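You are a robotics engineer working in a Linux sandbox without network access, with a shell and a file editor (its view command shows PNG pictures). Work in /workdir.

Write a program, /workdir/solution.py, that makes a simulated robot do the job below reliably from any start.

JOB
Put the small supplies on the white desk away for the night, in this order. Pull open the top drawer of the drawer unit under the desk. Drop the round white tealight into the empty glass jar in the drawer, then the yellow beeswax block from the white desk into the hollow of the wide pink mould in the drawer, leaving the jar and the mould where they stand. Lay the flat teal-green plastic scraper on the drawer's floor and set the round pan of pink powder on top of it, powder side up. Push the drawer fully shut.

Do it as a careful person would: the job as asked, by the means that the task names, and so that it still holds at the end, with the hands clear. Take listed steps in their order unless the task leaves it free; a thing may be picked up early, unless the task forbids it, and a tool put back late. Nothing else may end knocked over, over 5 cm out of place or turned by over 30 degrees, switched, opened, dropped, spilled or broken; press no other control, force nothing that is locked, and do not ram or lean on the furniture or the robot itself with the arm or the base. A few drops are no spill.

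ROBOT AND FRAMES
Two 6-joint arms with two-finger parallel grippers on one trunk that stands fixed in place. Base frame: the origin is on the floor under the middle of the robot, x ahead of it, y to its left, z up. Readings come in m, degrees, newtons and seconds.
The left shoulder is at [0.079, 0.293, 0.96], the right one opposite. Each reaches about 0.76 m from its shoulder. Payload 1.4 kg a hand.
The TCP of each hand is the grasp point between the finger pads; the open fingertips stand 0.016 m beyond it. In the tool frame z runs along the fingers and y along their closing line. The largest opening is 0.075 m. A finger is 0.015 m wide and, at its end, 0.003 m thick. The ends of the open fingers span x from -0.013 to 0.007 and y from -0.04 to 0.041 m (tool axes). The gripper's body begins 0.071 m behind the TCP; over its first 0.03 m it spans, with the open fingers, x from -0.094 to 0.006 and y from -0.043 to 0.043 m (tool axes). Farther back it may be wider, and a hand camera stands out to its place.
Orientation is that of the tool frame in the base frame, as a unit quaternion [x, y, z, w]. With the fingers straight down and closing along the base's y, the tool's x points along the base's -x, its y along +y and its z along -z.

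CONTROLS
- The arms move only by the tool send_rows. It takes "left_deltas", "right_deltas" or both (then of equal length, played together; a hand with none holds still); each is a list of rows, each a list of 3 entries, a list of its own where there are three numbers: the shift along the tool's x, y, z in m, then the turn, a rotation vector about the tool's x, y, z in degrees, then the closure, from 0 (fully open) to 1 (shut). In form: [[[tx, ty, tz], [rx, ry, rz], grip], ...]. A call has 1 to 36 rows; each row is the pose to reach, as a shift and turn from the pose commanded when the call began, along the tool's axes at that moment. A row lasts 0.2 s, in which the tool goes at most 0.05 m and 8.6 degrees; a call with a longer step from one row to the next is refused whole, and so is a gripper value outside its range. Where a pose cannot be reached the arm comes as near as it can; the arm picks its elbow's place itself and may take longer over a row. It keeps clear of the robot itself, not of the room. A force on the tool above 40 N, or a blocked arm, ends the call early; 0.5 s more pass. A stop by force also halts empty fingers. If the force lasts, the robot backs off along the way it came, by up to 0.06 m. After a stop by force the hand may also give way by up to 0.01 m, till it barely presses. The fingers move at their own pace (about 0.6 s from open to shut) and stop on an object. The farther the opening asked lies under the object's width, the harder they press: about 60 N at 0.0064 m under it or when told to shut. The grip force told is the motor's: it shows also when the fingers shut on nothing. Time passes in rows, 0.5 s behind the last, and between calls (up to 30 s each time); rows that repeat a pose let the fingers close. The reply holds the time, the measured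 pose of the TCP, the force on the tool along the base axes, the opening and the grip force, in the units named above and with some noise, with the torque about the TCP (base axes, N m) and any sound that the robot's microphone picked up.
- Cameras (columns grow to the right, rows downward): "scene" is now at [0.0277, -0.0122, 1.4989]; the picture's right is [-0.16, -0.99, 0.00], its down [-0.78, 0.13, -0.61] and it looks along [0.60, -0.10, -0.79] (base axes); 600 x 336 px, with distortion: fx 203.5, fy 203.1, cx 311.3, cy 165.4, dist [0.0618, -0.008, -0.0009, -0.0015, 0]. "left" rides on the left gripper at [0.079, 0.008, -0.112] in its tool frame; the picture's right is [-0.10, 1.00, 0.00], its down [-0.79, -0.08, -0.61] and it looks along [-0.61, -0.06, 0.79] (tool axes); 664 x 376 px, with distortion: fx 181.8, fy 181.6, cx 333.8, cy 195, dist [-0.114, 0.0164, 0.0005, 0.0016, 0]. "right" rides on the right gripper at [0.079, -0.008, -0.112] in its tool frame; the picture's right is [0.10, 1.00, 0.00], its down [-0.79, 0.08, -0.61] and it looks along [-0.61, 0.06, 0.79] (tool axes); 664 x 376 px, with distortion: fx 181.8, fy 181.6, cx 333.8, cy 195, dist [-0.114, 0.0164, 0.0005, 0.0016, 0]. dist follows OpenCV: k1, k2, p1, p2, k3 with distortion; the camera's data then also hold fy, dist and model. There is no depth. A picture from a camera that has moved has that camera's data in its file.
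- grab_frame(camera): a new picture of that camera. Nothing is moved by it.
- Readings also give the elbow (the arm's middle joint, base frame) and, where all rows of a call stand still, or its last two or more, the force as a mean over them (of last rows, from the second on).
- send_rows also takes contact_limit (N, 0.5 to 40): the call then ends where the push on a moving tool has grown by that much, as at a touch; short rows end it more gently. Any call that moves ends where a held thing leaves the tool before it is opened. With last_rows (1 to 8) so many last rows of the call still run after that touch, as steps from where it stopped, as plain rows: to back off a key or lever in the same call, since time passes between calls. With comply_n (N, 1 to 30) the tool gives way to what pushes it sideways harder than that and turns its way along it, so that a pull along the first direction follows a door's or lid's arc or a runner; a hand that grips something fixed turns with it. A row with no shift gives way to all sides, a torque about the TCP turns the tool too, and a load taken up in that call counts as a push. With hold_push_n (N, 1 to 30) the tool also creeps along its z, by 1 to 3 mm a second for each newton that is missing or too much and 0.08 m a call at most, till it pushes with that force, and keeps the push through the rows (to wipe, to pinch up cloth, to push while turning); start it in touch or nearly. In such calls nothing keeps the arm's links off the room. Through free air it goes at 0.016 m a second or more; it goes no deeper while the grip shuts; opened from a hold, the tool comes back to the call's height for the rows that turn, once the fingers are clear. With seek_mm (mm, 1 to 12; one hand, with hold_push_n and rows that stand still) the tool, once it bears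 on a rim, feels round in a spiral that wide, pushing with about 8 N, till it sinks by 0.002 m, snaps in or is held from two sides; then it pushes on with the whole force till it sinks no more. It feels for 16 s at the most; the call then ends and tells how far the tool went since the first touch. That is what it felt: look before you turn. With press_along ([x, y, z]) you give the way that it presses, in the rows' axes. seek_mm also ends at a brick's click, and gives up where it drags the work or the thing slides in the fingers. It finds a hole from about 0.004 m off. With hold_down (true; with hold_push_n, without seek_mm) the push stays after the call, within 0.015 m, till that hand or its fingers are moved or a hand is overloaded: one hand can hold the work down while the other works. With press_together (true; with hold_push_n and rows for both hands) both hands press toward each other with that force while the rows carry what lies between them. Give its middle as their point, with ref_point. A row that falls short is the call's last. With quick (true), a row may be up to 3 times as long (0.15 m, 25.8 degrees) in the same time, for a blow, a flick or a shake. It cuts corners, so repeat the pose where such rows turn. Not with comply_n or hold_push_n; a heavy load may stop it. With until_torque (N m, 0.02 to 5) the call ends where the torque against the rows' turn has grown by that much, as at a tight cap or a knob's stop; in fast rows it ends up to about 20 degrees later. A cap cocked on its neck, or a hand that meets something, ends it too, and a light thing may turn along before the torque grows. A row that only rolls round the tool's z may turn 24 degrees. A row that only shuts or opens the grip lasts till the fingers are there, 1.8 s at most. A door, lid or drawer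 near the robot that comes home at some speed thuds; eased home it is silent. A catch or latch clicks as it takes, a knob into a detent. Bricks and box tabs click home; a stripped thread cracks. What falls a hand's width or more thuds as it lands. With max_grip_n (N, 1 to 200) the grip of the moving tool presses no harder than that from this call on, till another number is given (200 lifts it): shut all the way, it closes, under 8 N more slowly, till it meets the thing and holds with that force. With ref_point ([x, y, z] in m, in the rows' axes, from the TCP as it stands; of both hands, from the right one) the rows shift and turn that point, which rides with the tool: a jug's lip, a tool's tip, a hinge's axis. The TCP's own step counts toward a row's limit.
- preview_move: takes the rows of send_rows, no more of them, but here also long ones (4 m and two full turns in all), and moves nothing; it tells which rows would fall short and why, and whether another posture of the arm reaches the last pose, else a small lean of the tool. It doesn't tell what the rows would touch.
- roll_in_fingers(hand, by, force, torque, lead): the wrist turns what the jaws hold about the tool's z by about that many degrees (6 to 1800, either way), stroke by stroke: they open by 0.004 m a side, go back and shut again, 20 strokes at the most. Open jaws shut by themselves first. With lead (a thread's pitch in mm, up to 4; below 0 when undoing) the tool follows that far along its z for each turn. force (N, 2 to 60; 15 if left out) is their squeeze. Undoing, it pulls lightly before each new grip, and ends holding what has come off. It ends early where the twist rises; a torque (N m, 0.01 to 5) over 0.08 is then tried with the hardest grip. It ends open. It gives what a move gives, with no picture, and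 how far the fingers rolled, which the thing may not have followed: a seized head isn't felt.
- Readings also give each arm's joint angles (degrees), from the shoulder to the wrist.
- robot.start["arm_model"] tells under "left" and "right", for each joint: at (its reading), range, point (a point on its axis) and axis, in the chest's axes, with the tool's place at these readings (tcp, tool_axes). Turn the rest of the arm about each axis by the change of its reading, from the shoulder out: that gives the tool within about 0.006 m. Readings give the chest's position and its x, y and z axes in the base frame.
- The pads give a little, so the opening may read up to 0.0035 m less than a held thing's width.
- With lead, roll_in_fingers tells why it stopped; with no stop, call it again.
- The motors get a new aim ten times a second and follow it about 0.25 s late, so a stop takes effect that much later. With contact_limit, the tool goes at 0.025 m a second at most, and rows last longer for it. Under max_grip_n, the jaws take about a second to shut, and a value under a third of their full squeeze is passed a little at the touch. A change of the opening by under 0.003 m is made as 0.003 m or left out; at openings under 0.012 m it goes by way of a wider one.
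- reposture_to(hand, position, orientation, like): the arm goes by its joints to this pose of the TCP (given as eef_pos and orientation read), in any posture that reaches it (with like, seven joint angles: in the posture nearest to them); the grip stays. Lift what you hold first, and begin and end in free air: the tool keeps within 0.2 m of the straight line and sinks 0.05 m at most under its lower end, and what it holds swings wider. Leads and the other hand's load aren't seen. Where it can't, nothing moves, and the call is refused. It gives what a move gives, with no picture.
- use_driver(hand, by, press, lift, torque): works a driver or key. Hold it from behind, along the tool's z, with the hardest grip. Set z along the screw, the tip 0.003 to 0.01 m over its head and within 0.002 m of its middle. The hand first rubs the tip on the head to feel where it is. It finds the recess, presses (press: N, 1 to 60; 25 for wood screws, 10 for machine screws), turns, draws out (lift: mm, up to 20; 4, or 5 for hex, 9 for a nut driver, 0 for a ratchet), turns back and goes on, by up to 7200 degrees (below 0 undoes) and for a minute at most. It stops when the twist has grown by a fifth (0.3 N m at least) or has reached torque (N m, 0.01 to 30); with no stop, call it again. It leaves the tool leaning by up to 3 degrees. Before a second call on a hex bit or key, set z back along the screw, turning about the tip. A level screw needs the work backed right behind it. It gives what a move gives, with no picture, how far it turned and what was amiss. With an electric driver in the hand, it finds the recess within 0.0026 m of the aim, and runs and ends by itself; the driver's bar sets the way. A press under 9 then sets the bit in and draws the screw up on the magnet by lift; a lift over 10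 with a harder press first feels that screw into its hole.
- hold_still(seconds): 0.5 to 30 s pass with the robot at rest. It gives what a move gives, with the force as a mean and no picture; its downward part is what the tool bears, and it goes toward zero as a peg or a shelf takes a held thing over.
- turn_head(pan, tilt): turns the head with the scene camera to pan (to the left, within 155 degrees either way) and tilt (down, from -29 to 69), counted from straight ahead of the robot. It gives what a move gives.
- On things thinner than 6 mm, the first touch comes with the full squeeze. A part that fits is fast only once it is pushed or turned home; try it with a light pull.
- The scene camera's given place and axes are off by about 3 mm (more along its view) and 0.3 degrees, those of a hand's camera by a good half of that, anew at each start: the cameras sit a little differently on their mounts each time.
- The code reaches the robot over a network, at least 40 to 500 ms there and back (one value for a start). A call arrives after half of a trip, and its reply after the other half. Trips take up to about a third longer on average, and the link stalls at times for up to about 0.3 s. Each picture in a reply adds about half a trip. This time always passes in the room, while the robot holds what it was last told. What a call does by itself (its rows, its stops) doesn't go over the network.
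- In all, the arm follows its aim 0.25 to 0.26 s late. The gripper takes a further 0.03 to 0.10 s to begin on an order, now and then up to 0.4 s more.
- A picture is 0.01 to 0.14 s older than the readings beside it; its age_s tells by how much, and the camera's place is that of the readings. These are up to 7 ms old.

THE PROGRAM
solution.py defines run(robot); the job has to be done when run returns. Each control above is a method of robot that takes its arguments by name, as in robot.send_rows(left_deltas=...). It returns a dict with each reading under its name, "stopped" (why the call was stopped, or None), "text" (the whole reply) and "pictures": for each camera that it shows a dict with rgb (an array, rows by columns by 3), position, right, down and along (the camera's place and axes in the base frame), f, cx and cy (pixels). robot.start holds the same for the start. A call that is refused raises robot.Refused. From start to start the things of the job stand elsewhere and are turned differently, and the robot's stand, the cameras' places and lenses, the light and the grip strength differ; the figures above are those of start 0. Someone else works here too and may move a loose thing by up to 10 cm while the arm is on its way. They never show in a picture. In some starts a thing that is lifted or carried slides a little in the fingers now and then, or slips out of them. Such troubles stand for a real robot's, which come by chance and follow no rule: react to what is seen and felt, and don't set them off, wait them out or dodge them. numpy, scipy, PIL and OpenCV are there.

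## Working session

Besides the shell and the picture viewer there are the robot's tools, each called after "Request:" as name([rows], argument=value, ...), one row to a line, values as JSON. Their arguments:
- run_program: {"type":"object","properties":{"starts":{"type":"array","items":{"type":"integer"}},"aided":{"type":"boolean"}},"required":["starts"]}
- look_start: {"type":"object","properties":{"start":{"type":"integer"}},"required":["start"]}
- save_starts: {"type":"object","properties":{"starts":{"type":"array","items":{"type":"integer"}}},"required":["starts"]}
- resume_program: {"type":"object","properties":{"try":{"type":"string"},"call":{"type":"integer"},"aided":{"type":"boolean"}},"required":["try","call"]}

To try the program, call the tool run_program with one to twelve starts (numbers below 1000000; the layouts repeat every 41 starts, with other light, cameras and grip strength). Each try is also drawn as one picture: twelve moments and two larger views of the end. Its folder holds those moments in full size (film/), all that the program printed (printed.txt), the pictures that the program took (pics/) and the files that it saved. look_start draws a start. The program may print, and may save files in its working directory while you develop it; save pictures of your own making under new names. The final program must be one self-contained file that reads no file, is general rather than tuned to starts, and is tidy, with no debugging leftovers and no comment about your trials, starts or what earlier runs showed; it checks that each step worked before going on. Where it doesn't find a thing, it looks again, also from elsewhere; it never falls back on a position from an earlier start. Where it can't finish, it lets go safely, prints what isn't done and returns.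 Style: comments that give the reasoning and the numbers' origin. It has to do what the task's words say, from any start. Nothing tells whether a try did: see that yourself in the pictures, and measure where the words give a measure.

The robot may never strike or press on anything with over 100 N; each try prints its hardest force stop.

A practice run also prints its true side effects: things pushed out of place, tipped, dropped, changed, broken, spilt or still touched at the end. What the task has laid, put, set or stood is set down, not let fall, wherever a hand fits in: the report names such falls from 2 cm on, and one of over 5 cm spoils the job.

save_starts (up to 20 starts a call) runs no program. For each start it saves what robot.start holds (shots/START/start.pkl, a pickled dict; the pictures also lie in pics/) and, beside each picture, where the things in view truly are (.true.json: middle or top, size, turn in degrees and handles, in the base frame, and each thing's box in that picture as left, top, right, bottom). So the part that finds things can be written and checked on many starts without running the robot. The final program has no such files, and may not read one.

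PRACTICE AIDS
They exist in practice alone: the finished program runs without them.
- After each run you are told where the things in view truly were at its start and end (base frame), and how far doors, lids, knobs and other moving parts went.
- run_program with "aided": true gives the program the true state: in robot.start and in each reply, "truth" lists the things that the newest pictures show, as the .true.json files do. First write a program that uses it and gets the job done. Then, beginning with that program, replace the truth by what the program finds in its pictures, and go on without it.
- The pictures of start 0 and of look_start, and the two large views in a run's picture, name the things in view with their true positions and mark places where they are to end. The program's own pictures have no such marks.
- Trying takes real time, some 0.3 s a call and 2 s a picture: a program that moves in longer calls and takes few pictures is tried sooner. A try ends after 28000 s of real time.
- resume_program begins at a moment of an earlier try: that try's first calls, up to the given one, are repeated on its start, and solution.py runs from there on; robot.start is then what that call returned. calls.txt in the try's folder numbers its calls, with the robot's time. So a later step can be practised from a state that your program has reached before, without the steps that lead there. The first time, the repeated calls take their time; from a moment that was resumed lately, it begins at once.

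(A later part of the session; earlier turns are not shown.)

```bash
cd /workdir && wc -l src/*.py && cat src/p4*.py
```

```text
     6 src/dev_a.py
    47 src/dev_b.py
     6 src/dev_c.py
    51 src/dev_log.py
   134 src/p1_kin.py
   158 src/p2_world.py
   304 src/p3_arm.py
   268 src/p4_view.py
   327 src/p5_find.py
   130 src/p6_drawer.py
   181 src/p7_plan.py
   493 src/p8_job.py
  2105 total
# ------------------------------------------------------------------ pictures
class View:
    """A picture with its camera. `hidden` marks where the robot itself is in the way."""

    def __init__(self, picture):
        self.rgb = picture["rgb"].astype(np.float32)
        self.grey = self.rgb.mean(2)
        self.focal = np.array([picture["f"], picture.get("fy", picture["f"])])
        self.centre = np.array([picture["cx"], picture["cy"]])
        self.dist = np.array(picture.get("dist", np.zeros(5)), float)
        self.pos = np.array(picture["position"], float)
        self.rot = Rotation.from_matrix(np.stack([picture[k] for k in ("right", "down", "along")], 1)).as_matrix()
        self.hidden = np.zeros(self.grey.shape, np.uint8)

    def pixels(self, local, limit=5.5):
        """Pixels of points given in the camera's own axes; far outside where there are none."""
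        xy = local[..., :2] / np.maximum(local[..., 2:], 1e-4)
        x, y, r2 = xy[..., 0], xy[..., 1], (xy ** 2).sum(-1)
        k1, k2, p1, p2, _ = self.dist
        bent = xy * (1 + k1 * r2 + k2 * r2 * r2)[..., None] + np.stack(
            [2 * p1 * x * y + p2 * (r2 + 2 * x * x), p1 * (r2 + 2 * y * y) + 2 * p2 * x * y], -1)
        return np.where((r2 < limit)[..., None], bent * self.focal + self.centre, -999.0)

    def project(self, points):
        return self.pixels((points - self.pos) @ self.rot)

    def ray(self, uv):
        """The directions in which pixels look."""
        xy = (uv - self.centre) / self.focal
        for _ in range(12):
            local = np.concatenate([xy, np.ones_like(xy[..., :1])], -1)
            xy = np.clip(xy + (uv - self.pixels(local, np.inf)) / self.focal, -2.5, 2.5)
        return unit(local) @ self.rot.T

    def meet(self, uv, z):
        """Where the pixels' rays meet a level."""
        ray = self.ray(uv)
        return self.pos + ray * (z - self.pos[2]) / np.minimum(ray[..., 2:], -1e-3)

    def at(self, uv, image):
        """The image between its pixels; NaN outside of it and behind the robot."""
        place = [uv[..., 1], uv[..., 0]]
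        blocked = map_coordinates(self.hidden, place, order=0, cval=1) > 0
        return np.where(blocked, np.nan, map_coordinates(image, place, order=1, mode="nearest"))

    def sample(self, points, image):
        return self.at(self.project(points), image)

    def hide_balls(self, centres, radii):
        """Mark spheres as hidden, by their outline as seen from the camera."""
        angles = np.linspace(0, 2 * np.pi, 14)[:, None]
        for centre, radius in zip(centres, radii):
            sight = centre - self.pos
            side = unit(np.cross(sight, [0.3, 0.5, 0.8]))
            rim = centre + radius * (np.cos(angles) * side + np.sin(angles) * np.cross(unit(sight), side))
            self.hide_hull(rim)

    def hide_hull(self, points, grow=0):
        uv = self.project(points)
        uv = uv[uv[:, 0] > -999]
        if len(uv) > 2:
            hull = cv2.convexHull(np.round(uv).astype(np.int32))
            cv2.fillConvexPoly(self.hidden, hull, 1)
            if grow:
                cv2.polylines(self.hidden, [hull], True, 1, 2 * grow)

    def hide_robot(self, arms):
        x, y, z = combos([-0.08, 0.16], np.linspace(-0.42, 0.42, 15), [0.865, 0.9])
        self.hide_hull(np.stack([x, y, z], 1))
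        for arm in arms:
            centres, radii = arm.spheres(arm.q)
            shoulder, elbow = forward(arm.hand, arm.q)[2][:2]
            self.hide_balls(centres, radii + 0.012)
            self.hide_balls(shoulder + np.linspace(-0.15, 1, 8)[:, None] * (elbow - shoulder), [0.052] * 8)

    def segments(self):
        """Straight edges: for each, the normal of its plane of sight, the ray to its middle
        (both in the camera's axes) and the angle that it spans."""
        x, y = np.meshgrid(np.arange(-420.0, 420), np.arange(-260.0, 240))
        focal = self.focal[0]
        uv = self.pixels(np.stack([x / focal, y / focal, np.ones_like(x)], -1)).astype(np.float32)
        flat = cv2.remap(self.grey, uv[..., 0], uv[..., 1], cv2.INTER_CUBIC, borderMode=cv2.BORDER_REPLICATE)
        found = cv2.createLineSegmentDetector(cv2.LSD_REFINE_STD, 0.8, 0.8, 1.0).detect(
            flat.clip(0, 255).astype(np.uint8))[0]
        ends = np.zeros((0, 2, 2)) if found is None else found.reshape(-1, 2, 2)
        rays = unit(np.concatenate([(ends - [420, 260]) / focal, np.ones(ends.shape[:2] + (1,))], -1))
        share = np.linspace(0, 1, 9)[:, None]
        along = self.pixels(rays[:, :1] * (1 - share) + rays[:, 1:] * share)
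        normals = np.cross(rays[:, 0], rays[:, 1])
        span = np.linalg.norm(normals, axis=1)
        keep = (span > 0.07) & (np.isnan(self.at(along, self.grey)).mean(1) < 0.3)
        return unit(normals[keep]), unit(rays[keep].sum(1)), span[keep]


def robust_step(residual, jacobian, sigma, prior_info, prior_pull, scale):
    """One Gauss-Newton step in which residuals well beyond `scale` lose their weight."""
    weight = 1 / (1 + (residual / scale) ** 2) ** 2 / sigma ** 2
    info = jacobian.T @ (jacobian * weight[:, None]) + prior_info
    return -np.linalg.solve(info, jacobian.T @ (weight * residual) + prior_info @ prior_pull), info


def learn_tilt(arm, view):
    """Most straight edges in the room run along the desk's three axes. How they lie in a hand's
    picture tells the hand's true orientation to about 0.3 degrees, and so the arm's offsets."""
    normals, middles, span = view.segments()
    sigma = np.hypot(0.004 / span, 0.004)           # 0.75 px over the length, and 0.25 degrees
    angles = tool_angles(arm.q)
    in_tool = tool_axes(*angles).T @ view.rot

    def misfit(offset):
        axes = (tool_axes(*(angles + offset)) @ in_tool).T @ arm.world.axes
        return normals @ axes / np.maximum(np.sqrt(1 - (middles @ axes) ** 2), 0.2)

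    # Play in the gears shifts the offsets a little from posture to posture.
    cov = arm.offset_cov + np.eye(4) * rad(0.25) ** 2
    offset, rows, info = arm.offset.copy(), np.arange(len(span)), np.linalg.inv(cov)
    for width in (0.06, 0.03, 0.015, 0.008, 0.004, 0, 0, 0):
        all_three = misfit(offset)
        nearest = np.abs(all_three).argmin(1)
        residual = all_three[rows, nearest]
        jacobian = np.stack([(misfit(offset + 1e-5 * e)[rows, nearest] - residual) / 1e-5 for e in np.eye(4)], 1)
        step, info = robust_step(residual, jacobian, sigma, np.linalg.inv(cov), offset - arm.offset,
                                 2 * np.hypot(sigma, width))
        offset += step
    arm.offset, arm.offset_cov = offset, np.linalg.inv(info)


def hand_view(arm, picture):
    """The view of a hand's camera, put where the camera truly is."""
    view = View(picture)
    pos, read, _ = forward(arm.hand, arm.q)
    view.hide_robot([arm.other])
    for side in (1, -1):                            # its own fingers and body
        pad = arm.width / 2
        finger = [[x, side * (pad + y), z] for x, z, thick in ((0.007, 0.016, 0.003), (-0.006, 0.016, 0.003),
                  (0.008, -0.058, 0.026), (-0.095, -0.058, 0.026)) for y in (0, thick)]
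        view.hide_hull(pos + np.array(finger) @ read.T, grow=5)
    body = np.stack(combos([-0.095, 0.008], [-0.048, 0.048], [-0.056, -0.087]), 1)
    view.hide_hull(pos + body @ read.T, grow=4)
    column = np.stack(combos([-0.06, -0.012], [-0.032, 0.032], [-0.08, -0.11, -0.13]), 1)
    view.hide_hull(pos + column @ read.T, grow=4)
    learn_tilt(arm, view)
    true_pos, true_rot = arm.pose()
    view.pos, view.rot = true_pos + true_rot @ read.T @ (view.pos - pos), true_rot @ read.T @ view.rot
    return view


def edge_offsets(view, uv, normals, image, reach):
    """Where along each normal (px, within `reach`) the image falls most steeply, and how steeply
    (NaN where that cannot be seen)."""
    steps = np.arange(-reach, reach + 0.1, 0.5)
    profile = view.at(uv[:, None] + steps[:, None] * normals[:, None], image)
    fall = gaussian_filter1d(-np.gradient(profile, 0.5, axis=1), 1.0, axis=1, truncate=2)
    blocked = np.isnan(fall[:, len(steps) // 2])
    fall = np.nan_to_num(fall)
    k, rows = fall[:, 1:-1].argmax(1) + 1, np.arange(len(uv))
    before, peak, after = fall[rows, k - 1], fall[rows, k], fall[rows, k + 1]
    strength = np.where((before == 0) | (after == 0) | (peak < np.maximum(before, after)), 0, peak)
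    return steps[k] + 0.5 * summit(before, peak, after), np.where(blocked, np.nan, strength)


def summit(before, peak, after):
    """Where the parabola through three evenly spaced values is highest, in steps from the middle one."""
    return np.clip(0.5 * (before - after) / np.minimum(before - 2 * peak + after, -1e-9), -1, 1)


def box_mean(image, rows, cols, least=0.25):
    """For each cell, the mean of `image` over the given offsets (from, to); NaN where less than
    the share `least` of them was seen."""
    kernel = np.zeros((2 * max(np.abs(rows)) + 1, 2 * max(np.abs(cols)) + 1), np.float32)
    r, c = kernel.shape[0] // 2, kernel.shape[1] // 2
    kernel[r + rows[0]:r + rows[1] + 1, c + cols[0]:c + cols[1] + 1] = 1
    return kernel_mean(image, kernel, least)


def kernel_mean(image, kernel, least):
    kernel = np.float32(kernel / kernel.sum())
    total, seen = (cv2.filter2D(np.float32(layer), -1, kernel, borderType=cv2.BORDER_CONSTANT)
                   for layer in (np.nan_to_num(image), np.isfinite(image)))
    return np.where(seen > least, total / np.maximum(seen, 1e-3), np.nan)


# ------------------------------------------------------------ finding the desk
def find_desk(view):
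    """The desk frame (origin, heading) to a centimetre or two, from the white top's front edge and
    either of its ends; None if nothing looks like it."""
    # The room's level edges run two ways, at right angles: this gives the heading but for quarter turns.
    normals, _, span = view.segments()
    level = np.cross(normals @ view.rot.T, UP)
    headings, trial = np.arctan2(level[:, 1], level[:, 0]), rad(np.arange(0, 90, 0.25))
    votes = (span * np.exp(-(wrap(trial[:, None] - headings, np.pi / 2) / rad(1.2)) ** 2)).sum(1)
    red, _, blue = np.moveaxis(np.log(view.rgb + 8), 2, 0)      # blue parts the white top best from the beige floor
    cell = 0.005
    a, u = np.meshgrid(np.arange(-1.3, 0.1, cell), np.arange(-1.9, 1.3, cell), indexing="ij")
    length, best = round((DESK_START - DESK_END) / cell), (0.0, None)
    for heading in trial[votes.argmax()] + np.arange(4) * np.pi / 2:
        plane = np.stack([a, u, np.full_like(a, DESK_TOP)], -1) @ turn(2, heading).T
        top, warm = view.sample(plane, blue - np.percentile(blue, 97)), view.sample(plane, red - blue)
        # Each cell is tried as the top's free corner. The top is brighter than what lies before its front
        # edge and beyond its free end, and than the wooden desk at its other end. It is even, and as
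        # bright as anything in the picture.
        front = box_mean(top, (-6, -2), (-110, -4)) - np.fmax(*[box_mean(top, rows, (-110, -4)) for rows in ((2, 6), (8, 16))])
        end = box_mean(top, (-60, -4), (-6, -2)) - box_mean(top, (-60, -4), (2, 6))
        wood = box_mean(warm, (-50, -4), (length - 7, length - 1)) - box_mean(warm, (-50, -4), (length + 1, length + 7))
        ends = np.nan_to_num(end) + 0.25 * np.nan_to_num(wood)
        beyond = np.nan_to_num(box_mean(top, (-6, -2), (4, 24)) - box_mean(top, (2, 6), (4, 24)))
        rough = box_mean(np.abs(top - box_mean(top, (-3, 3), (-3, 3))), (-60, -4), (-100, -4))
        dim = np.maximum(-box_mean(top, (-60, -4), (-100, -4)) - 0.15, 0)
        score = np.nan_to_num(np.minimum(front, ends) + 0.3 * (front + ends) - np.abs(beyond) - 3 * rough - dim, nan=-1)
        # The handle faces the robot, and is ahead of it and within its reach.
        ahead = a * np.cos(heading) - (u - DESK_END) * np.sin(heading)
        score[(a > -0.03) | (ahead < 0.15) | (np.hypot(a, u - DESK_END) > 0.9)] = -1
        k = np.unravel_index(score.argmax(), score.shape)
        if score[k] > best[0]:
            best = (score[k], (plane[k] * [1, 1, 0] - turn(2, heading) @ [DESK_EDGE, DESK_END, 0], wrap(heading)))
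    return best[1]


def fit_desk(view, world):
    """Refine the desk frame by those of its edges that the head sees, to a fraction of a pixel. The
    head's aim is off by 0.3 degrees, so near edges count for more. False if too few are there."""
    # Each edge: its two ends in the desk frame, with the white side on the left.
    edges = [((DESK_EDGE, -0.46, DESK_TOP), (DESK_EDGE, DESK_END - 0.01, DESK_TOP)),
             ((-0.01, DESK_END, DESK_TOP), (-0.33, DESK_END, DESK_TOP)),
             ((-0.25, DESK_START, DESK_TOP), (-0.02, DESK_START, DESK_TOP))]
    points = np.vstack([np.linspace(*edge, 50) for edge in edges])
    along = np.repeat([unit(np.subtract(end, start)) for start, end in edges], 50, axis=0)
    start = fit = np.r_[world.origin[:2], world.heading]

    def place(x, shift=0.0):
        return view.project(np.r_[x[:2], 0] + (points + shift) @ turn(2, x[2]).T)

    for reach in (5, 3, 2, 2):
        uv = place(fit)
        run = unit(place(fit, 0.001 * along) - uv)
        normals = np.stack([-run[:, 1], run[:, 0]], 1)
        offset, strength = edge_offsets(view, uv, normals, view.grey, reach)
        jacobian = np.stack([((place(fit + 1e-5 * e) - uv) * normals).sum(1) / 1e-5 for e in np.eye(3)], 1)
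        good = strength > 2
        counts = good.reshape(-1, 50).sum(1)
        if min(counts[0], counts[1:].max()) < 10:
            return False
        fit = fit + robust_step(-offset[good], jacobian[good], 1.0, np.diag(1 / np.square([0.03, 0.03, 0.002])), fit - start, reach / 2)[0]
    world.origin, world.heading = np.r_[fit[:2], 0], fit[2]
    return True


def find_front(view, world):
    """How far the drawer's front is from where it was expected, as a hand's camera sees it from
    close by: the shift that best lays the panel's upper and lower edge and the shiny bar on the picture."""
    light, along = gaussian_filter(np.log(view.grey + 8), 0.6), world.axes[:, 1]
    a, z = combos(*[np.arange(-0.033, 0.0331, 0.0015)] * 2)

    def edge(line_a, line_z, half, aside=0.0):
        points = world.point(world.opening + line_a + a[:, None], np.linspace(-half, half, 24), line_z + z[:, None])
        sight = points - view.pos
        across = unit(np.cross(along, sight))
        step = across * 0.004 * np.linalg.norm(sight, axis=-1, keepdims=True)       # about 0.7 px
        points = points + aside * across
        return np.nan_to_num(np.tanh((view.sample(points + step, light) - view.sample(points - step, light)) / 0.08))

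    score = sum(np.abs(edge(PANEL_FACE, level, PANEL_HALF - 0.02).mean(1)) for level in (PANEL_TOP, PANEL_FOOT))
    for aside, weight in ((0.0, 0.2), (0.003, 0.3), (0.006, 0.6), (0.0105, -0.5), (0.014, -0.3)):
        score += weight * sum(np.abs(edge(0.0, BAR_Z, 0.06, side * aside)).mean(1) for side in (1, -1))
    k = (score - 0.08 * (a ** 2 + z ** 2) / 0.015 ** 2).argmax()
    return np.array([a[k], 0, z[k]]) @ world.axes.T
```

```bash
cd /workdir && cat src/p8*.py
```

```text
# --------------------------------------------------------------------- the job
GRIP_FORCE, HANDLE_FORCE, DRAG_FORCE = 25, 40, 4        # N
# From where the hand looks, one after the other, as (m above its goal, m ahead of it). With a load it
# looks from a little ahead, to see past that.
PICK_LOOKS = ((0.05, 0.0), (0.024, 0.0), (0.024, 0.0), (0.035, 0.01), (0.024, 0.0))
PLACE_LOOKS = ((0.085, 0.03), (0.05, 0.02), (0.065, 0.0), (0.04, 0.03), (0.1, 0.01))
# Places in the desk frame (a, u) from over which a hand sees all of the desk's strip and of the open drawer.
TOUR = {DESK_TOP: ((-0.17, -0.1), (-0.17, 0.12), (-0.17, -0.35), (-0.28, 0.0), (-0.06, 0.0)),
        FLOOR_Z: ((0.15, 0.0), (0.35, 0.0), (0.25, 0.1), (0.25, -0.1), (0.06, 0.08), (0.06, -0.08))}


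class Job:
    def __init__(self, robot):
        self.robot, self.world, self.rng = robot, World(), np.random.default_rng(0)
        self.arms = [Arm(robot, hand, self.world) for hand in SIDE]
        self.arms[0].other, self.arms[1].other = self.arms[::-1]
        self.sought = list(VESSELS + SUPPLIES)      # what is looked for in each picture
        # Things whose place is in doubt, each with where it should be looked for first.
        self.missing = dict.fromkeys(self.sought)

    # ---- moving about
    def park(self, *arms):
        for arm in arms or self.arms:
            if np.abs(arm.q - parked(arm.hand)).max() > 0.1:
                travel(arm, parked(arm.hand), self.rng)
                arm.shift = arm.shift / 2           # about half of it went with the posture

    def go(self, arm, q):
        """Take an empty hand to a posture, with the other arm out of the way. False if there is no way."""
        self.park(arm.other)
        try:
            travel(arm, q, self.rng)
        except NoWay:
            return False
        return True

    # ---- looking
    def head_view(self, target):
        self.park()
        sight = target - np.array(self.robot.start["pictures"]["scene"]["position"])
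        pan, tilt = np.degrees([np.arctan2(sight[1], sight[0]), np.arctan2(-sight[2], np.hypot(*sight[:2]))])
        self.robot.turn_head(pan=float(np.clip(pan, -100, 100)), tilt=float(np.clip(tilt, 0, 68)))
        view = View(self.robot.grab_frame(camera="scene")["pictures"]["scene"])
        view.hide_robot(self.arms)
        return view

    def hand_view(self, arm):
        arm.come_to_rest()
        return hand_view(arm, self.robot.grab_frame(camera=arm.hand)["pictures"][arm.hand])

    def levels(self, name):
        """What a thing may rest on."""
        if name in VESSELS:
            return [FLOOR_Z]
        return [DESK_TOP, FLOOR_Z] if name in self.missing else [self.world.things[name].pos[2]]

    def look(self, arm=None, target=None, ignore=()):
        """Look with a hand, or with the head at `target`, and note all that is seen. Gives the Sight,
        with the names of these things in `seen`."""
        world, view = self.world, self.hand_view(arm) if arm else self.head_view(target)
        if arm and arm.load:
            pos, rot = arm.pose()
            view.hide_hull(pos + (arm.load.middle + arm.load.shape) @ rot.T, grow=8)
            ignore = (arm.load.thing.name,)
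        sight = Sight(view, world)
        levels = {name: self.levels(name) for name in self.sought if name not in ignore}
        things, rise = sight.survey(levels, 0.01 if arm else 0.0005)
        sight.seen = set(things)
        if arm:
            things = self.align(arm, view, things, rise)
        world.things.update(things)
        for name, level in BYSTANDERS.items():
            thing = level in regions(world) and sight.bystander(name, level)
            if thing:
                world.things[name] = thing
        self.missing = {name: place for name, place in self.missing.items() if name not in things}
        self.robot.say("look", sight.seen, rise)
        return sight

    def align(self, arm, view, things, rise):
        """Where things seem to be up to 20 mm off their known places, it is the arm that is off its
        readings. Correct for that, and give those things that this view tells something new of."""
        ranges = {name: np.linalg.norm(thing.pos - view.pos) for name, thing in things.items()}
        gaps = {name: (self.world.things[name].pos - thing.pos) * [1, 1, 0] for name, thing in things.items()
                if name in self.world.things and name not in self.missing}
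        weights = {name: (0.2 / ranges[name]) ** 2 for name, gap in gaps.items() if np.linalg.norm(gap) < 0.02}
        shift = sum(weight * gaps[name] for name, weight in weights.items()) / (sum(weights.values()) + 0.25) + rise * UP
        shift = np.clip(arm.shift + shift, -0.022, 0.022) - arm.shift
        arm.shift, view.pos = arm.shift + shift, view.pos + shift
        for thing in things.values():
            thing.pos[:2] += shift[:2]
        return {name: thing for name, thing in things.items() if name not in weights or ranges[name] < 0.28}

    def look_from(self, target, ranges=(0.24, 0.2, 0.3, 0.36, 0.45), ignore=()):
        """Bring a hand's camera to where it sees `target`, and look; None if neither can."""
        arm, q = viewpoint(self.arms, target, ranges)
        if arm:
            arm.fingers(FULL_OPEN)
        return self.look(arm, ignore=ignore) if arm and self.go(arm, q) else None

    def find_desk(self):
        """Turn the head until something looks like the desk, still does when it is looked at
        squarely, and has some of the job's things on it."""
        world = self.world
        for x, y in ((0.55, 0), (0.5, -0.3), (0.5, 0.3), (0.9, 0), (0.3, -0.5), (0.3, 0.5), (0.9, -0.5), (0.9, 0.5)):
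            glimpse = find_desk(self.head_view(np.array([x, y, DESK_TOP])))
            if glimpse is None:
                continue
            target = glimpse[0] + turn(2, glimpse[1]) @ [-0.12, -0.1, DESK_TOP]
            view = self.head_view(target)
            desk = find_desk(view)
            if desk is None or np.linalg.norm(desk[0] - glimpse[0]) > 0.05 or abs(wrap(desk[1] - glimpse[1])) > rad(2):
                continue
            world.origin, world.heading = desk
            if fit_desk(view, world):
                self.look(target=target)
            self.robot.say("desk", world.origin, np.degrees(world.heading), list(world.things))
            if len(world.things) >= 2:
                return
            world.origin, world.things, self.missing = None, {}, dict.fromkeys(self.sought)
        raise Trouble("the desk is not in sight")

    def locate(self, name):
        """If a thing is missing, look for it: where it was last, then with the head, then all over."""
        if name not in self.missing:
            return
        world, levels, near = self.world, self.levels(name), self.missing[name]
        if near is not None:
            self.look_from(near)
            levels.sort(key=lambda level: abs(level - near[2]))
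        for ranges in ((0.26, 0.22, 0.32, 0.38, 0.45), (0.17, 0.2, 0.24, 0.3, 0.4)):
            for level in levels:
                if name in self.missing:
                    self.look(target=world.point(*TOUR[level][0], level))
                for place in TOUR[level]:
                    if name in self.missing:
                        self.look_from(world.point(*place, level), ranges)
        if name in self.missing:
            raise Trouble("the %s is nowhere to be seen" % name)

    def home_in(self, arm, name, aim, looks, skip, touch):
        """Look at a thing from over the pose that `aim` makes of it, until two looks agree to 5 mm.
        Gives that pose, or None if the thing has gone or the plan no longer suits."""
        (pos, rot), readings = aim(), []
        planned = pos
        for count, look in enumerate(looks):
            if count:
                arm.move(self.look_spot(arm, pos, rot, look), rot)
            if name not in self.look(arm).seen:
                if readings or count == 0 and arm.load:
                    continue
                break
            pos, rot = aim()
            if np.linalg.norm(pos - planned) > 0.03 or not arm.can_reach(pos, rot, skip + LAYERS, touch):
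                return None
            reading = forward(arm.hand, arm.solve(pos, rot))[0]
            if any(np.linalg.norm(reading - earlier) < 0.005 for earlier in readings):
                return pos, rot
            readings.append(reading)
        self.missing[name] = self.world.things[name].pos
        return None

    def look_spot(self, arm, pos, rot, look):
        """The wanted place to look from, or else the nearest to it that is clear."""
        wanted = self.world.above(pos, look[0]) + look[1] * turn(2, heading_of(rot))[:, 0]
        spots = np.linspace(wanted, self.world.above(pos), 5)
        gaps = arm.clearance(arm.solve(spots, rot), skip=LAYERS)
        return spots[np.minimum(gaps, 0.006).argmax()]

    # ---- the drawer
    def slide_drawer(self, goal):
        world, out = self.world, self.world.axes[:, 0]
        for _ in range(8):
            self.park()
            arm, pos, rot, stop = plan_slide(self.arms, world, goal)
            self.robot.say("slide", arm.hand, pos, rot[:, 2], stop)
            arm.fingers(DRAWER_JAW)
            if not self.go(arm, arm.solve(pos - STAND_OFF * rot[:, 2], rot)):
                continue
            error = find_front(self.hand_view(arm), world)
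            arm.shift[2] -= error[2]
            aim = pos + error * [1, 1, 0]
            if slack(arm.solve(aim, rot)) < 0:      # now that the arm's errors are better known
                arm.barred.append(arm.solve(pos, rot))
                continue
            arm.move(aim - 0.025 * rot[:, 2], rot)
            arm.settle(aim - 0.025 * rot[:, 2], 0.003)
            arm.move(aim, rot, 0.06, free=False)
            arm.fingers(0, force=HANDLE_FORCE)
            self.robot.say("held", arm.width, error, arm.pose()[0] - aim)
            if abs(arm.width - BAR_WIDTH) < 0.004:
                self.haul(arm, rot, stop, stop == goal)
            arm.fingers(DRAWER_JAW)
            left_at = arm.pose()[0]
            arm.move(left_at - STAND_OFF * rot[:, 2], rot)
            # The bar should have stayed where the fingers left it.
            drift = (find_front(self.hand_view(arm), world) + world.point(world.opening, 0, 0) + 0.002 * rot[:, 2] - left_at) @ out
            self.robot.say("drift", drift)
            if world.opening == goal and goal == 0 and drift > 0.015:
                world.slide_to(drift)
            if world.opening == goal:
                return
        raise Trouble("the drawer does not go all the way")

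    def haul(self, arm, rot, stop, to_end):
        """Take the drawer, held by its bar, to the opening `stop`. Its friction holds the soft arm back
        by up to 25 mm, so toward its end the command is edged on until the hand goes no farther, twice
        in a row or against 20 N (the runners take about 8), or the catch clicks, 1 mm from shut."""
        world = self.world
        first, way, barred = arm.pose()[0], np.sign(stop - world.opening) * world.axes[:, 0], len(arm.barred)
        arm.move(first + (abs(stop - world.opening) - 0.015 * to_end) * way, rot, 0.1, free=False)
        stalls = 0
        for _ in range(14 if to_end else 0):
            before, clicked = arm.pos, stop == 0 and "click" in arm.heard
            went_on = arm.nudge((0.003 if clicked else 0.008) * way) and (arm.pos - before) @ way > 0.003
            stalls = 2 if clicked else 0 if went_on else 2 if -arm.force @ way > 20 else stalls + 1
            if stalls == 2:
                break
        if abs(arm.width - BAR_WIDTH) > 0.004:
            raise Trouble("the drawer's handle slipped out of the fingers")
        # Under this load the readings run some 8 mm ahead of the hand.
        reached = world.opening + (arm.pose()[0] - first - 0.008 * way) @ world.axes[:, 0]
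        at_end = stalls == 2 and abs(reached - stop) < 0.035 and len(arm.barred) == barred
        world.slide_to(stop if at_end else np.clip(reached, 0.013, TRAVEL - 0.013))
        self.robot.say("opening", world.opening, reached, stalls, arm.width)
        arm.move(arm.pose()[0] - 0.003 * way, rot, free=False)      # ease off before letting go

    def open_drawer(self):
        for arm in self.arms:
            arm.anchor()
        self.find_desk()
        for arm in self.arms:           # a first picture tells how far each hand is off its readings
            self.hand_view(arm)
        self.slide_drawer(TRAVEL)
        self.look(target=self.world.point(0.2, 0.0, FLOOR_Z))
        # The robot's stand and the desk hide part of the drawer from the head.
        for place in TOUR[FLOOR_Z][:2]:
            self.look_from(self.world.point(*place, FLOOR_Z), (0.3, 0.26, 0.36, 0.45))
        for name in VESSELS:
            self.locate(name)

    def shut_drawer(self):
        self.slide_drawer(0.0)
        self.park()

    # ---- moving things
    def put(self, name):
        """Bring a thing home, in as many moves as it takes."""
        staged, doubts = False, 0
        for _ in range(16):
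            for needed in (TARGET.get(name), name):
                self.locate(needed)
            thing = self.world.things[name]
            try:
                move = plan_move(self.arms, self.world, thing, staged)
                if move is None:
                    self.drag(thing)
                    continue
            except NoWay:
                doubts += 1
                if doubts > 2:
                    raise
                self.start_afresh(name)
                continue
            self.robot.say("move", name, move.arm.hand, np.degrees([move.tilt, move.end_tilt, move.heading, move.end_heading]), move.foot, move.final)
            try:
                move = self.pick(move) and self.deliver(move)
                staged = staged or bool(move)
                maybe_home = move and move.final
            except Slipped:
                self.robot.say("SLIPPED")
                maybe_home = self.recover(move.arm, name)
            if maybe_home and self.is_home(move.arm, name):
                if name != "scraper":
                    self.sought.remove(name)
                    self.world.things.pop(name, None)
                return
        raise Trouble("the %s could not be put in its place" % name)

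    def start_afresh(self, name):
        """What seems out of reach may only have been seen wrongly: forget the arms' corrections, and
        let the head take a new look."""
        self.robot.say("AFRESH")
        self.park()
        for arm in self.arms:
            arm.shift, arm.barred = np.zeros(3), []
        for doubtful in {name, TARGET.get(name, name)}:
            self.missing[doubtful] = self.world.things[doubtful].pos
            self.look(target=self.missing[doubtful])

    def pick(self, move):
        """Take the thing and lift it. False if it was not where it was expected or was not caught."""
        arm, name = move.arm, move.thing.name

        def aim():
            thing = self.world.things[name]
            turned = 0 if thing.round else wrap(thing.yaw - move.thing.yaw, np.pi)
            return grasp(thing, thing.pos, move.heading + turned, move.tilt)

        pos, rot = aim()
        across = move.thing.round or abs(np.sin(move.heading - move.thing.yaw)) < 0.5
        width = move.thing.width if across else move.thing.length
        jaws = np.linspace(FULL_OPEN, width + 0.014, 4)         # the widest that the neighbours allow
        gaps = [min(arm.clearance(arm.solve(pos, rot), jaw, (name,) + LAYERS, SUPPORTS), 0.006) for jaw in jaws]
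        arm.fingers(jaws[np.argmax(gaps)])
        if not self.go(arm, arm.solve(self.world.above(pos), rot)):
            return False
        found = self.home_in(arm, name, aim, PICK_LOOKS, (name,), SUPPORTS)
        if found is None:
            self.back_off(arm)
            return False
        pos, rot = found
        self.lower(arm, pos, rot, feel=TIP_HEIGHT[name] == 0)
        arm.fingers(0, force=GRIP_FORCE)
        self.robot.say("grip", arm.width, width, arm.pose()[0] - pos)
        # The block may have fallen on its side.
        if abs(arm.width - width) < 0.005 or name == "block" and arm.width > 0.012:
            move.thing, move.heading = self.world.things.pop(name), heading_of(rot)
            arm.load = Load(move.thing, arm)
        else:
            arm.fingers(jaws[np.argmax(gaps)])
        arm.move(self.world.above(pos), rot)
        return arm.load is not None

    def lower(self, arm, pos, rot, feel):
        """Come down to a pose by sight, or for the last 4 mm by `feel`, to where the hand is borne."""
        arm.move(self.world.above(pos, 0.008), rot, 0.05)
        arm.settle(self.world.above(pos, 0.008), 0.002)
        arm.move(pos + 0.004 * feel * UP, rot, 0.05, free=False)
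        arm.settle(pos + 0.004 * feel * UP)
        if feel:
            arm.bear_down(0.025)
            self.robot.say("borne", arm.pose()[0] - pos)

    def back_off(self, arm):
        """Rise out of the layers of things, if there is room."""
        pos, rot = arm.pose()
        spot = self.world.above(pos - 0.025 * UP)
        if arm.clearance(arm.q) < 0.008 and arm.clearance(arm.solve(spot, rot), skip=LAYERS) > 0:
            arm.move(spot, rot)

    def deliver(self, move):
        """Set the load down as planned, or as planned anew if things have moved. If its place cannot be
        found, it goes back to where it was. Gives the move that was made."""
        for _ in range(3):
            with suppress(NoWay):
                if self.place(move):
                    return move
            self.back_off(move.arm)
            if TARGET.get(move.thing.name) in self.missing:
                break
            move = plan_move(self.arms, self.world, move.thing, True, move) or move
        return self.put_back(move.arm)

    def put_back(self, arm):
        load = arm.load
        move = Move(arm, load.thing, load.tilt, load.heading, load.thing.pos, load.tilt, load.heading, False)
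        self.place(move, anyhow=True)
        return move

    def place(self, move, anyhow=False):
        """Carry the load to the move's end and let go. False, with the load still held, if that place
        turns out to be elsewhere or taken."""
        arm, thing, world = move.arm, move.thing, self.world
        target = TARGET.get(thing.name) if move.final else None
        skip, touch = home(world, thing)[1:] if move.final else ((), SUPPORTS)

        def aim():
            foot = home(world, thing)[0][0] if target else move.foot
            pos, rot = grasp(thing, foot, move.end_heading, move.end_tilt)
            pos[:2] = (foot - rot @ arm.load.middle)[:2]
            if thing.name == "block":   # the lower end of a leaning block hangs deeper
                pos[2] += thing.length / 2 * np.sin(abs(move.end_tilt - move.tilt))
            return pos, rot

        pos, rot = aim()
        spot = self.look_spot(arm, pos, rot, PLACE_LOOKS[0]) if move.final else world.above(pos)
        carry(arm, spot, move.end_heading, move.end_tilt, self.rng)
        if target:
            found = self.home_in(arm, target, aim, PLACE_LOOKS, skip, touch)
            if found is None:
                return False
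            pos, rot = found
        else:
            self.look(arm)
            if not anyhow and (room_at(world, thing, move.foot) < 0.003 or not arm.can_reach(pos, rot, LAYERS, touch)):
                return False
        arm.move(world.above(pos, 0.025), rot)
        self.lower(arm, pos, rot, feel=target is None)
        self.robot.say("release", arm.width, arm.pose()[0] - pos)
        arm.load = None
        # The jar's mouth leaves the fingers 4 mm on either side.
        arm.fingers(arm.width + (0.008 if target in VESSELS else 0.014))
        foot = home(world, thing)[0][0] if target else move.foot
        self.missing[thing.name] = foot
        if not target:
            world.things[thing.name] = Thing(thing.name, foot, thing.yaw + move.end_heading - move.heading)
        arm.move(self.world.above(pos), rot)
        arm.fingers(FULL_OPEN)
        if not move.final:
            self.look(arm)
        return True

    def recover(self, arm, name):
        """After a slip: note where to look for the thing. True if it may have fallen into its vessel."""
        arm.fingers(FULL_OPEN)
        pos = arm.pose()[0]
        over_desk = self.world.local(pos)[0] < DESK_EDGE and pos[2] > DESK_TOP
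        self.missing[name] = np.r_[pos[:2], DESK_TOP if over_desk else FLOOR_Z]
        self.back_off(arm)
        return TARGET.get(name) in VESSELS and np.linalg.norm((self.world.things[TARGET[name]].pos - pos)[:2]) < 0.06

    def is_home(self, arm, name):
        """Whether a look shows the thing in its place: from where the hand is, or else from elsewhere."""
        world = self.world
        place = world.things[TARGET.get(name, name)].pos
        ignore = ("pan", "scraper") if name == "pan" else ()      # stacked, they would mislead
        for count, ranges in enumerate((None, (0.2, 0.24, 0.3, 0.36), (0.3, 0.36, 0.45), (0.15, 0.18, 0.22))):
            sight = self.look_from(place + 0.03 * UP, ranges, ignore) if ranges else self.look(arm, ignore=ignore)
            if sight is None:
                continue
            if name == "tealight":
                # Once three looks have not shown it beside the jar, a weaker sign will do.
                self.robot.say("in jar", sight.wax_in(world.things["jar"]))
                there = name in self.missing and sight.wax_in(world.things["jar"]) > (0.36 if count < 2 else 0.2)
            elif name == "block":       # most of it shows within the hollow's rim
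                mould = world.things["mould"]
                shown = (sight.coloured(name) & sight.cover(mould.pos + circle(0.042, mould.height))).sum()
                whole = sight.cover(mould.pos + 0.015 * UP + SHAPE[name]).sum()
                self.robot.say("in mould", shown, whole)
                there = shown > max(0.5 * whole, 30) and ("mould" in sight.seen or count >= 2)
            elif name == "scraper":
                there = name in sight.seen and world.in_drawer(world.things[name].pos)
            else:                       # the pan's middle is over the scraper's flat part
                scraper = world.things["scraper"]
                fit = sight.find(name, FLOOR_Z + scraper.height)
                top = None if fit is None else fit[:3] + SIZE[name][2] * UP
                off = 1.0 if fit is None else np.linalg.norm(
                    (sight.view.meet(sight.view.project(top), FLOOR_Z + scraper.height + SIZE[name][2]) - scraper.pos)[:2])
                self.robot.say("on scraper", off)
                there = off < 0.013
            if there:
                self.missing.pop(name, None)
                return True
        return False

    def drag(self, thing):
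        """Draw a thing nearer under the shut fingertips."""
        arm, planned, rot, shift = plan_drag(self.arms, self.world, thing)
        self.robot.say("drag", thing.name, arm.hand, planned, rot[:, 2], shift)
        arm.fingers(0.0)
        if not self.go(arm, arm.solve(self.world.above(planned), rot)):
            return
        found = self.home_in(arm, thing.name, lambda: (planned + self.world.things[thing.name].pos - thing.pos, rot),
                             PICK_LOOKS, (thing.name,), SUPPORTS)
        if found is None:
            return self.back_off(arm)
        self.lower(arm, found[0], rot, feel=True)
        arm.move(np.r_[(found[0] + shift)[:2], arm.pose()[0][2]], rot, 0.06, free=False, press=DRAG_FORCE)
        thing = self.world.things[thing.name]
        thing.pos = self.missing[thing.name] = thing.pos + shift
        arm.move(self.world.above(arm.pose()[0]), rot)
        self.look(arm)

    def let_go(self):
        """After a failure: put a load back where it was, or else down where the hand is, and stand clear."""
        def release():
            if arm.load:
                arm.bear_down(0.3)
            arm.load = None
            arm.fingers(arm.width + 0.02)

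        for arm in self.arms if self.world.origin is not None else ():
            for attempt in (lambda: arm.load and self.put_back(arm), release, lambda: self.back_off(arm), lambda: self.park(arm)):
                with suppress(Trouble, Slipped, self.robot.Refused):
                    attempt()


def run(robot):
    job = Job(robot)
    steps = [("pull the drawer open", job.open_drawer),
             ("drop the tealight into the jar", lambda: job.put("tealight")),
             ("drop the beeswax block into the mould", lambda: job.put("block")),
             ("lay the scraper in the drawer", lambda: job.put("scraper")),
             ("set the pan on the scraper", lambda: job.put("pan")),
             ("push the drawer shut", job.shut_drawer)]
    for index, (_, step) in enumerate(steps):
        try:
            step()
        except (Trouble, robot.Refused) as trouble:
            job.let_go()
            print("Stopped because %s. Not done: %s." % (trouble, "; ".join(text for text, _ in steps[index:])))
            return
```

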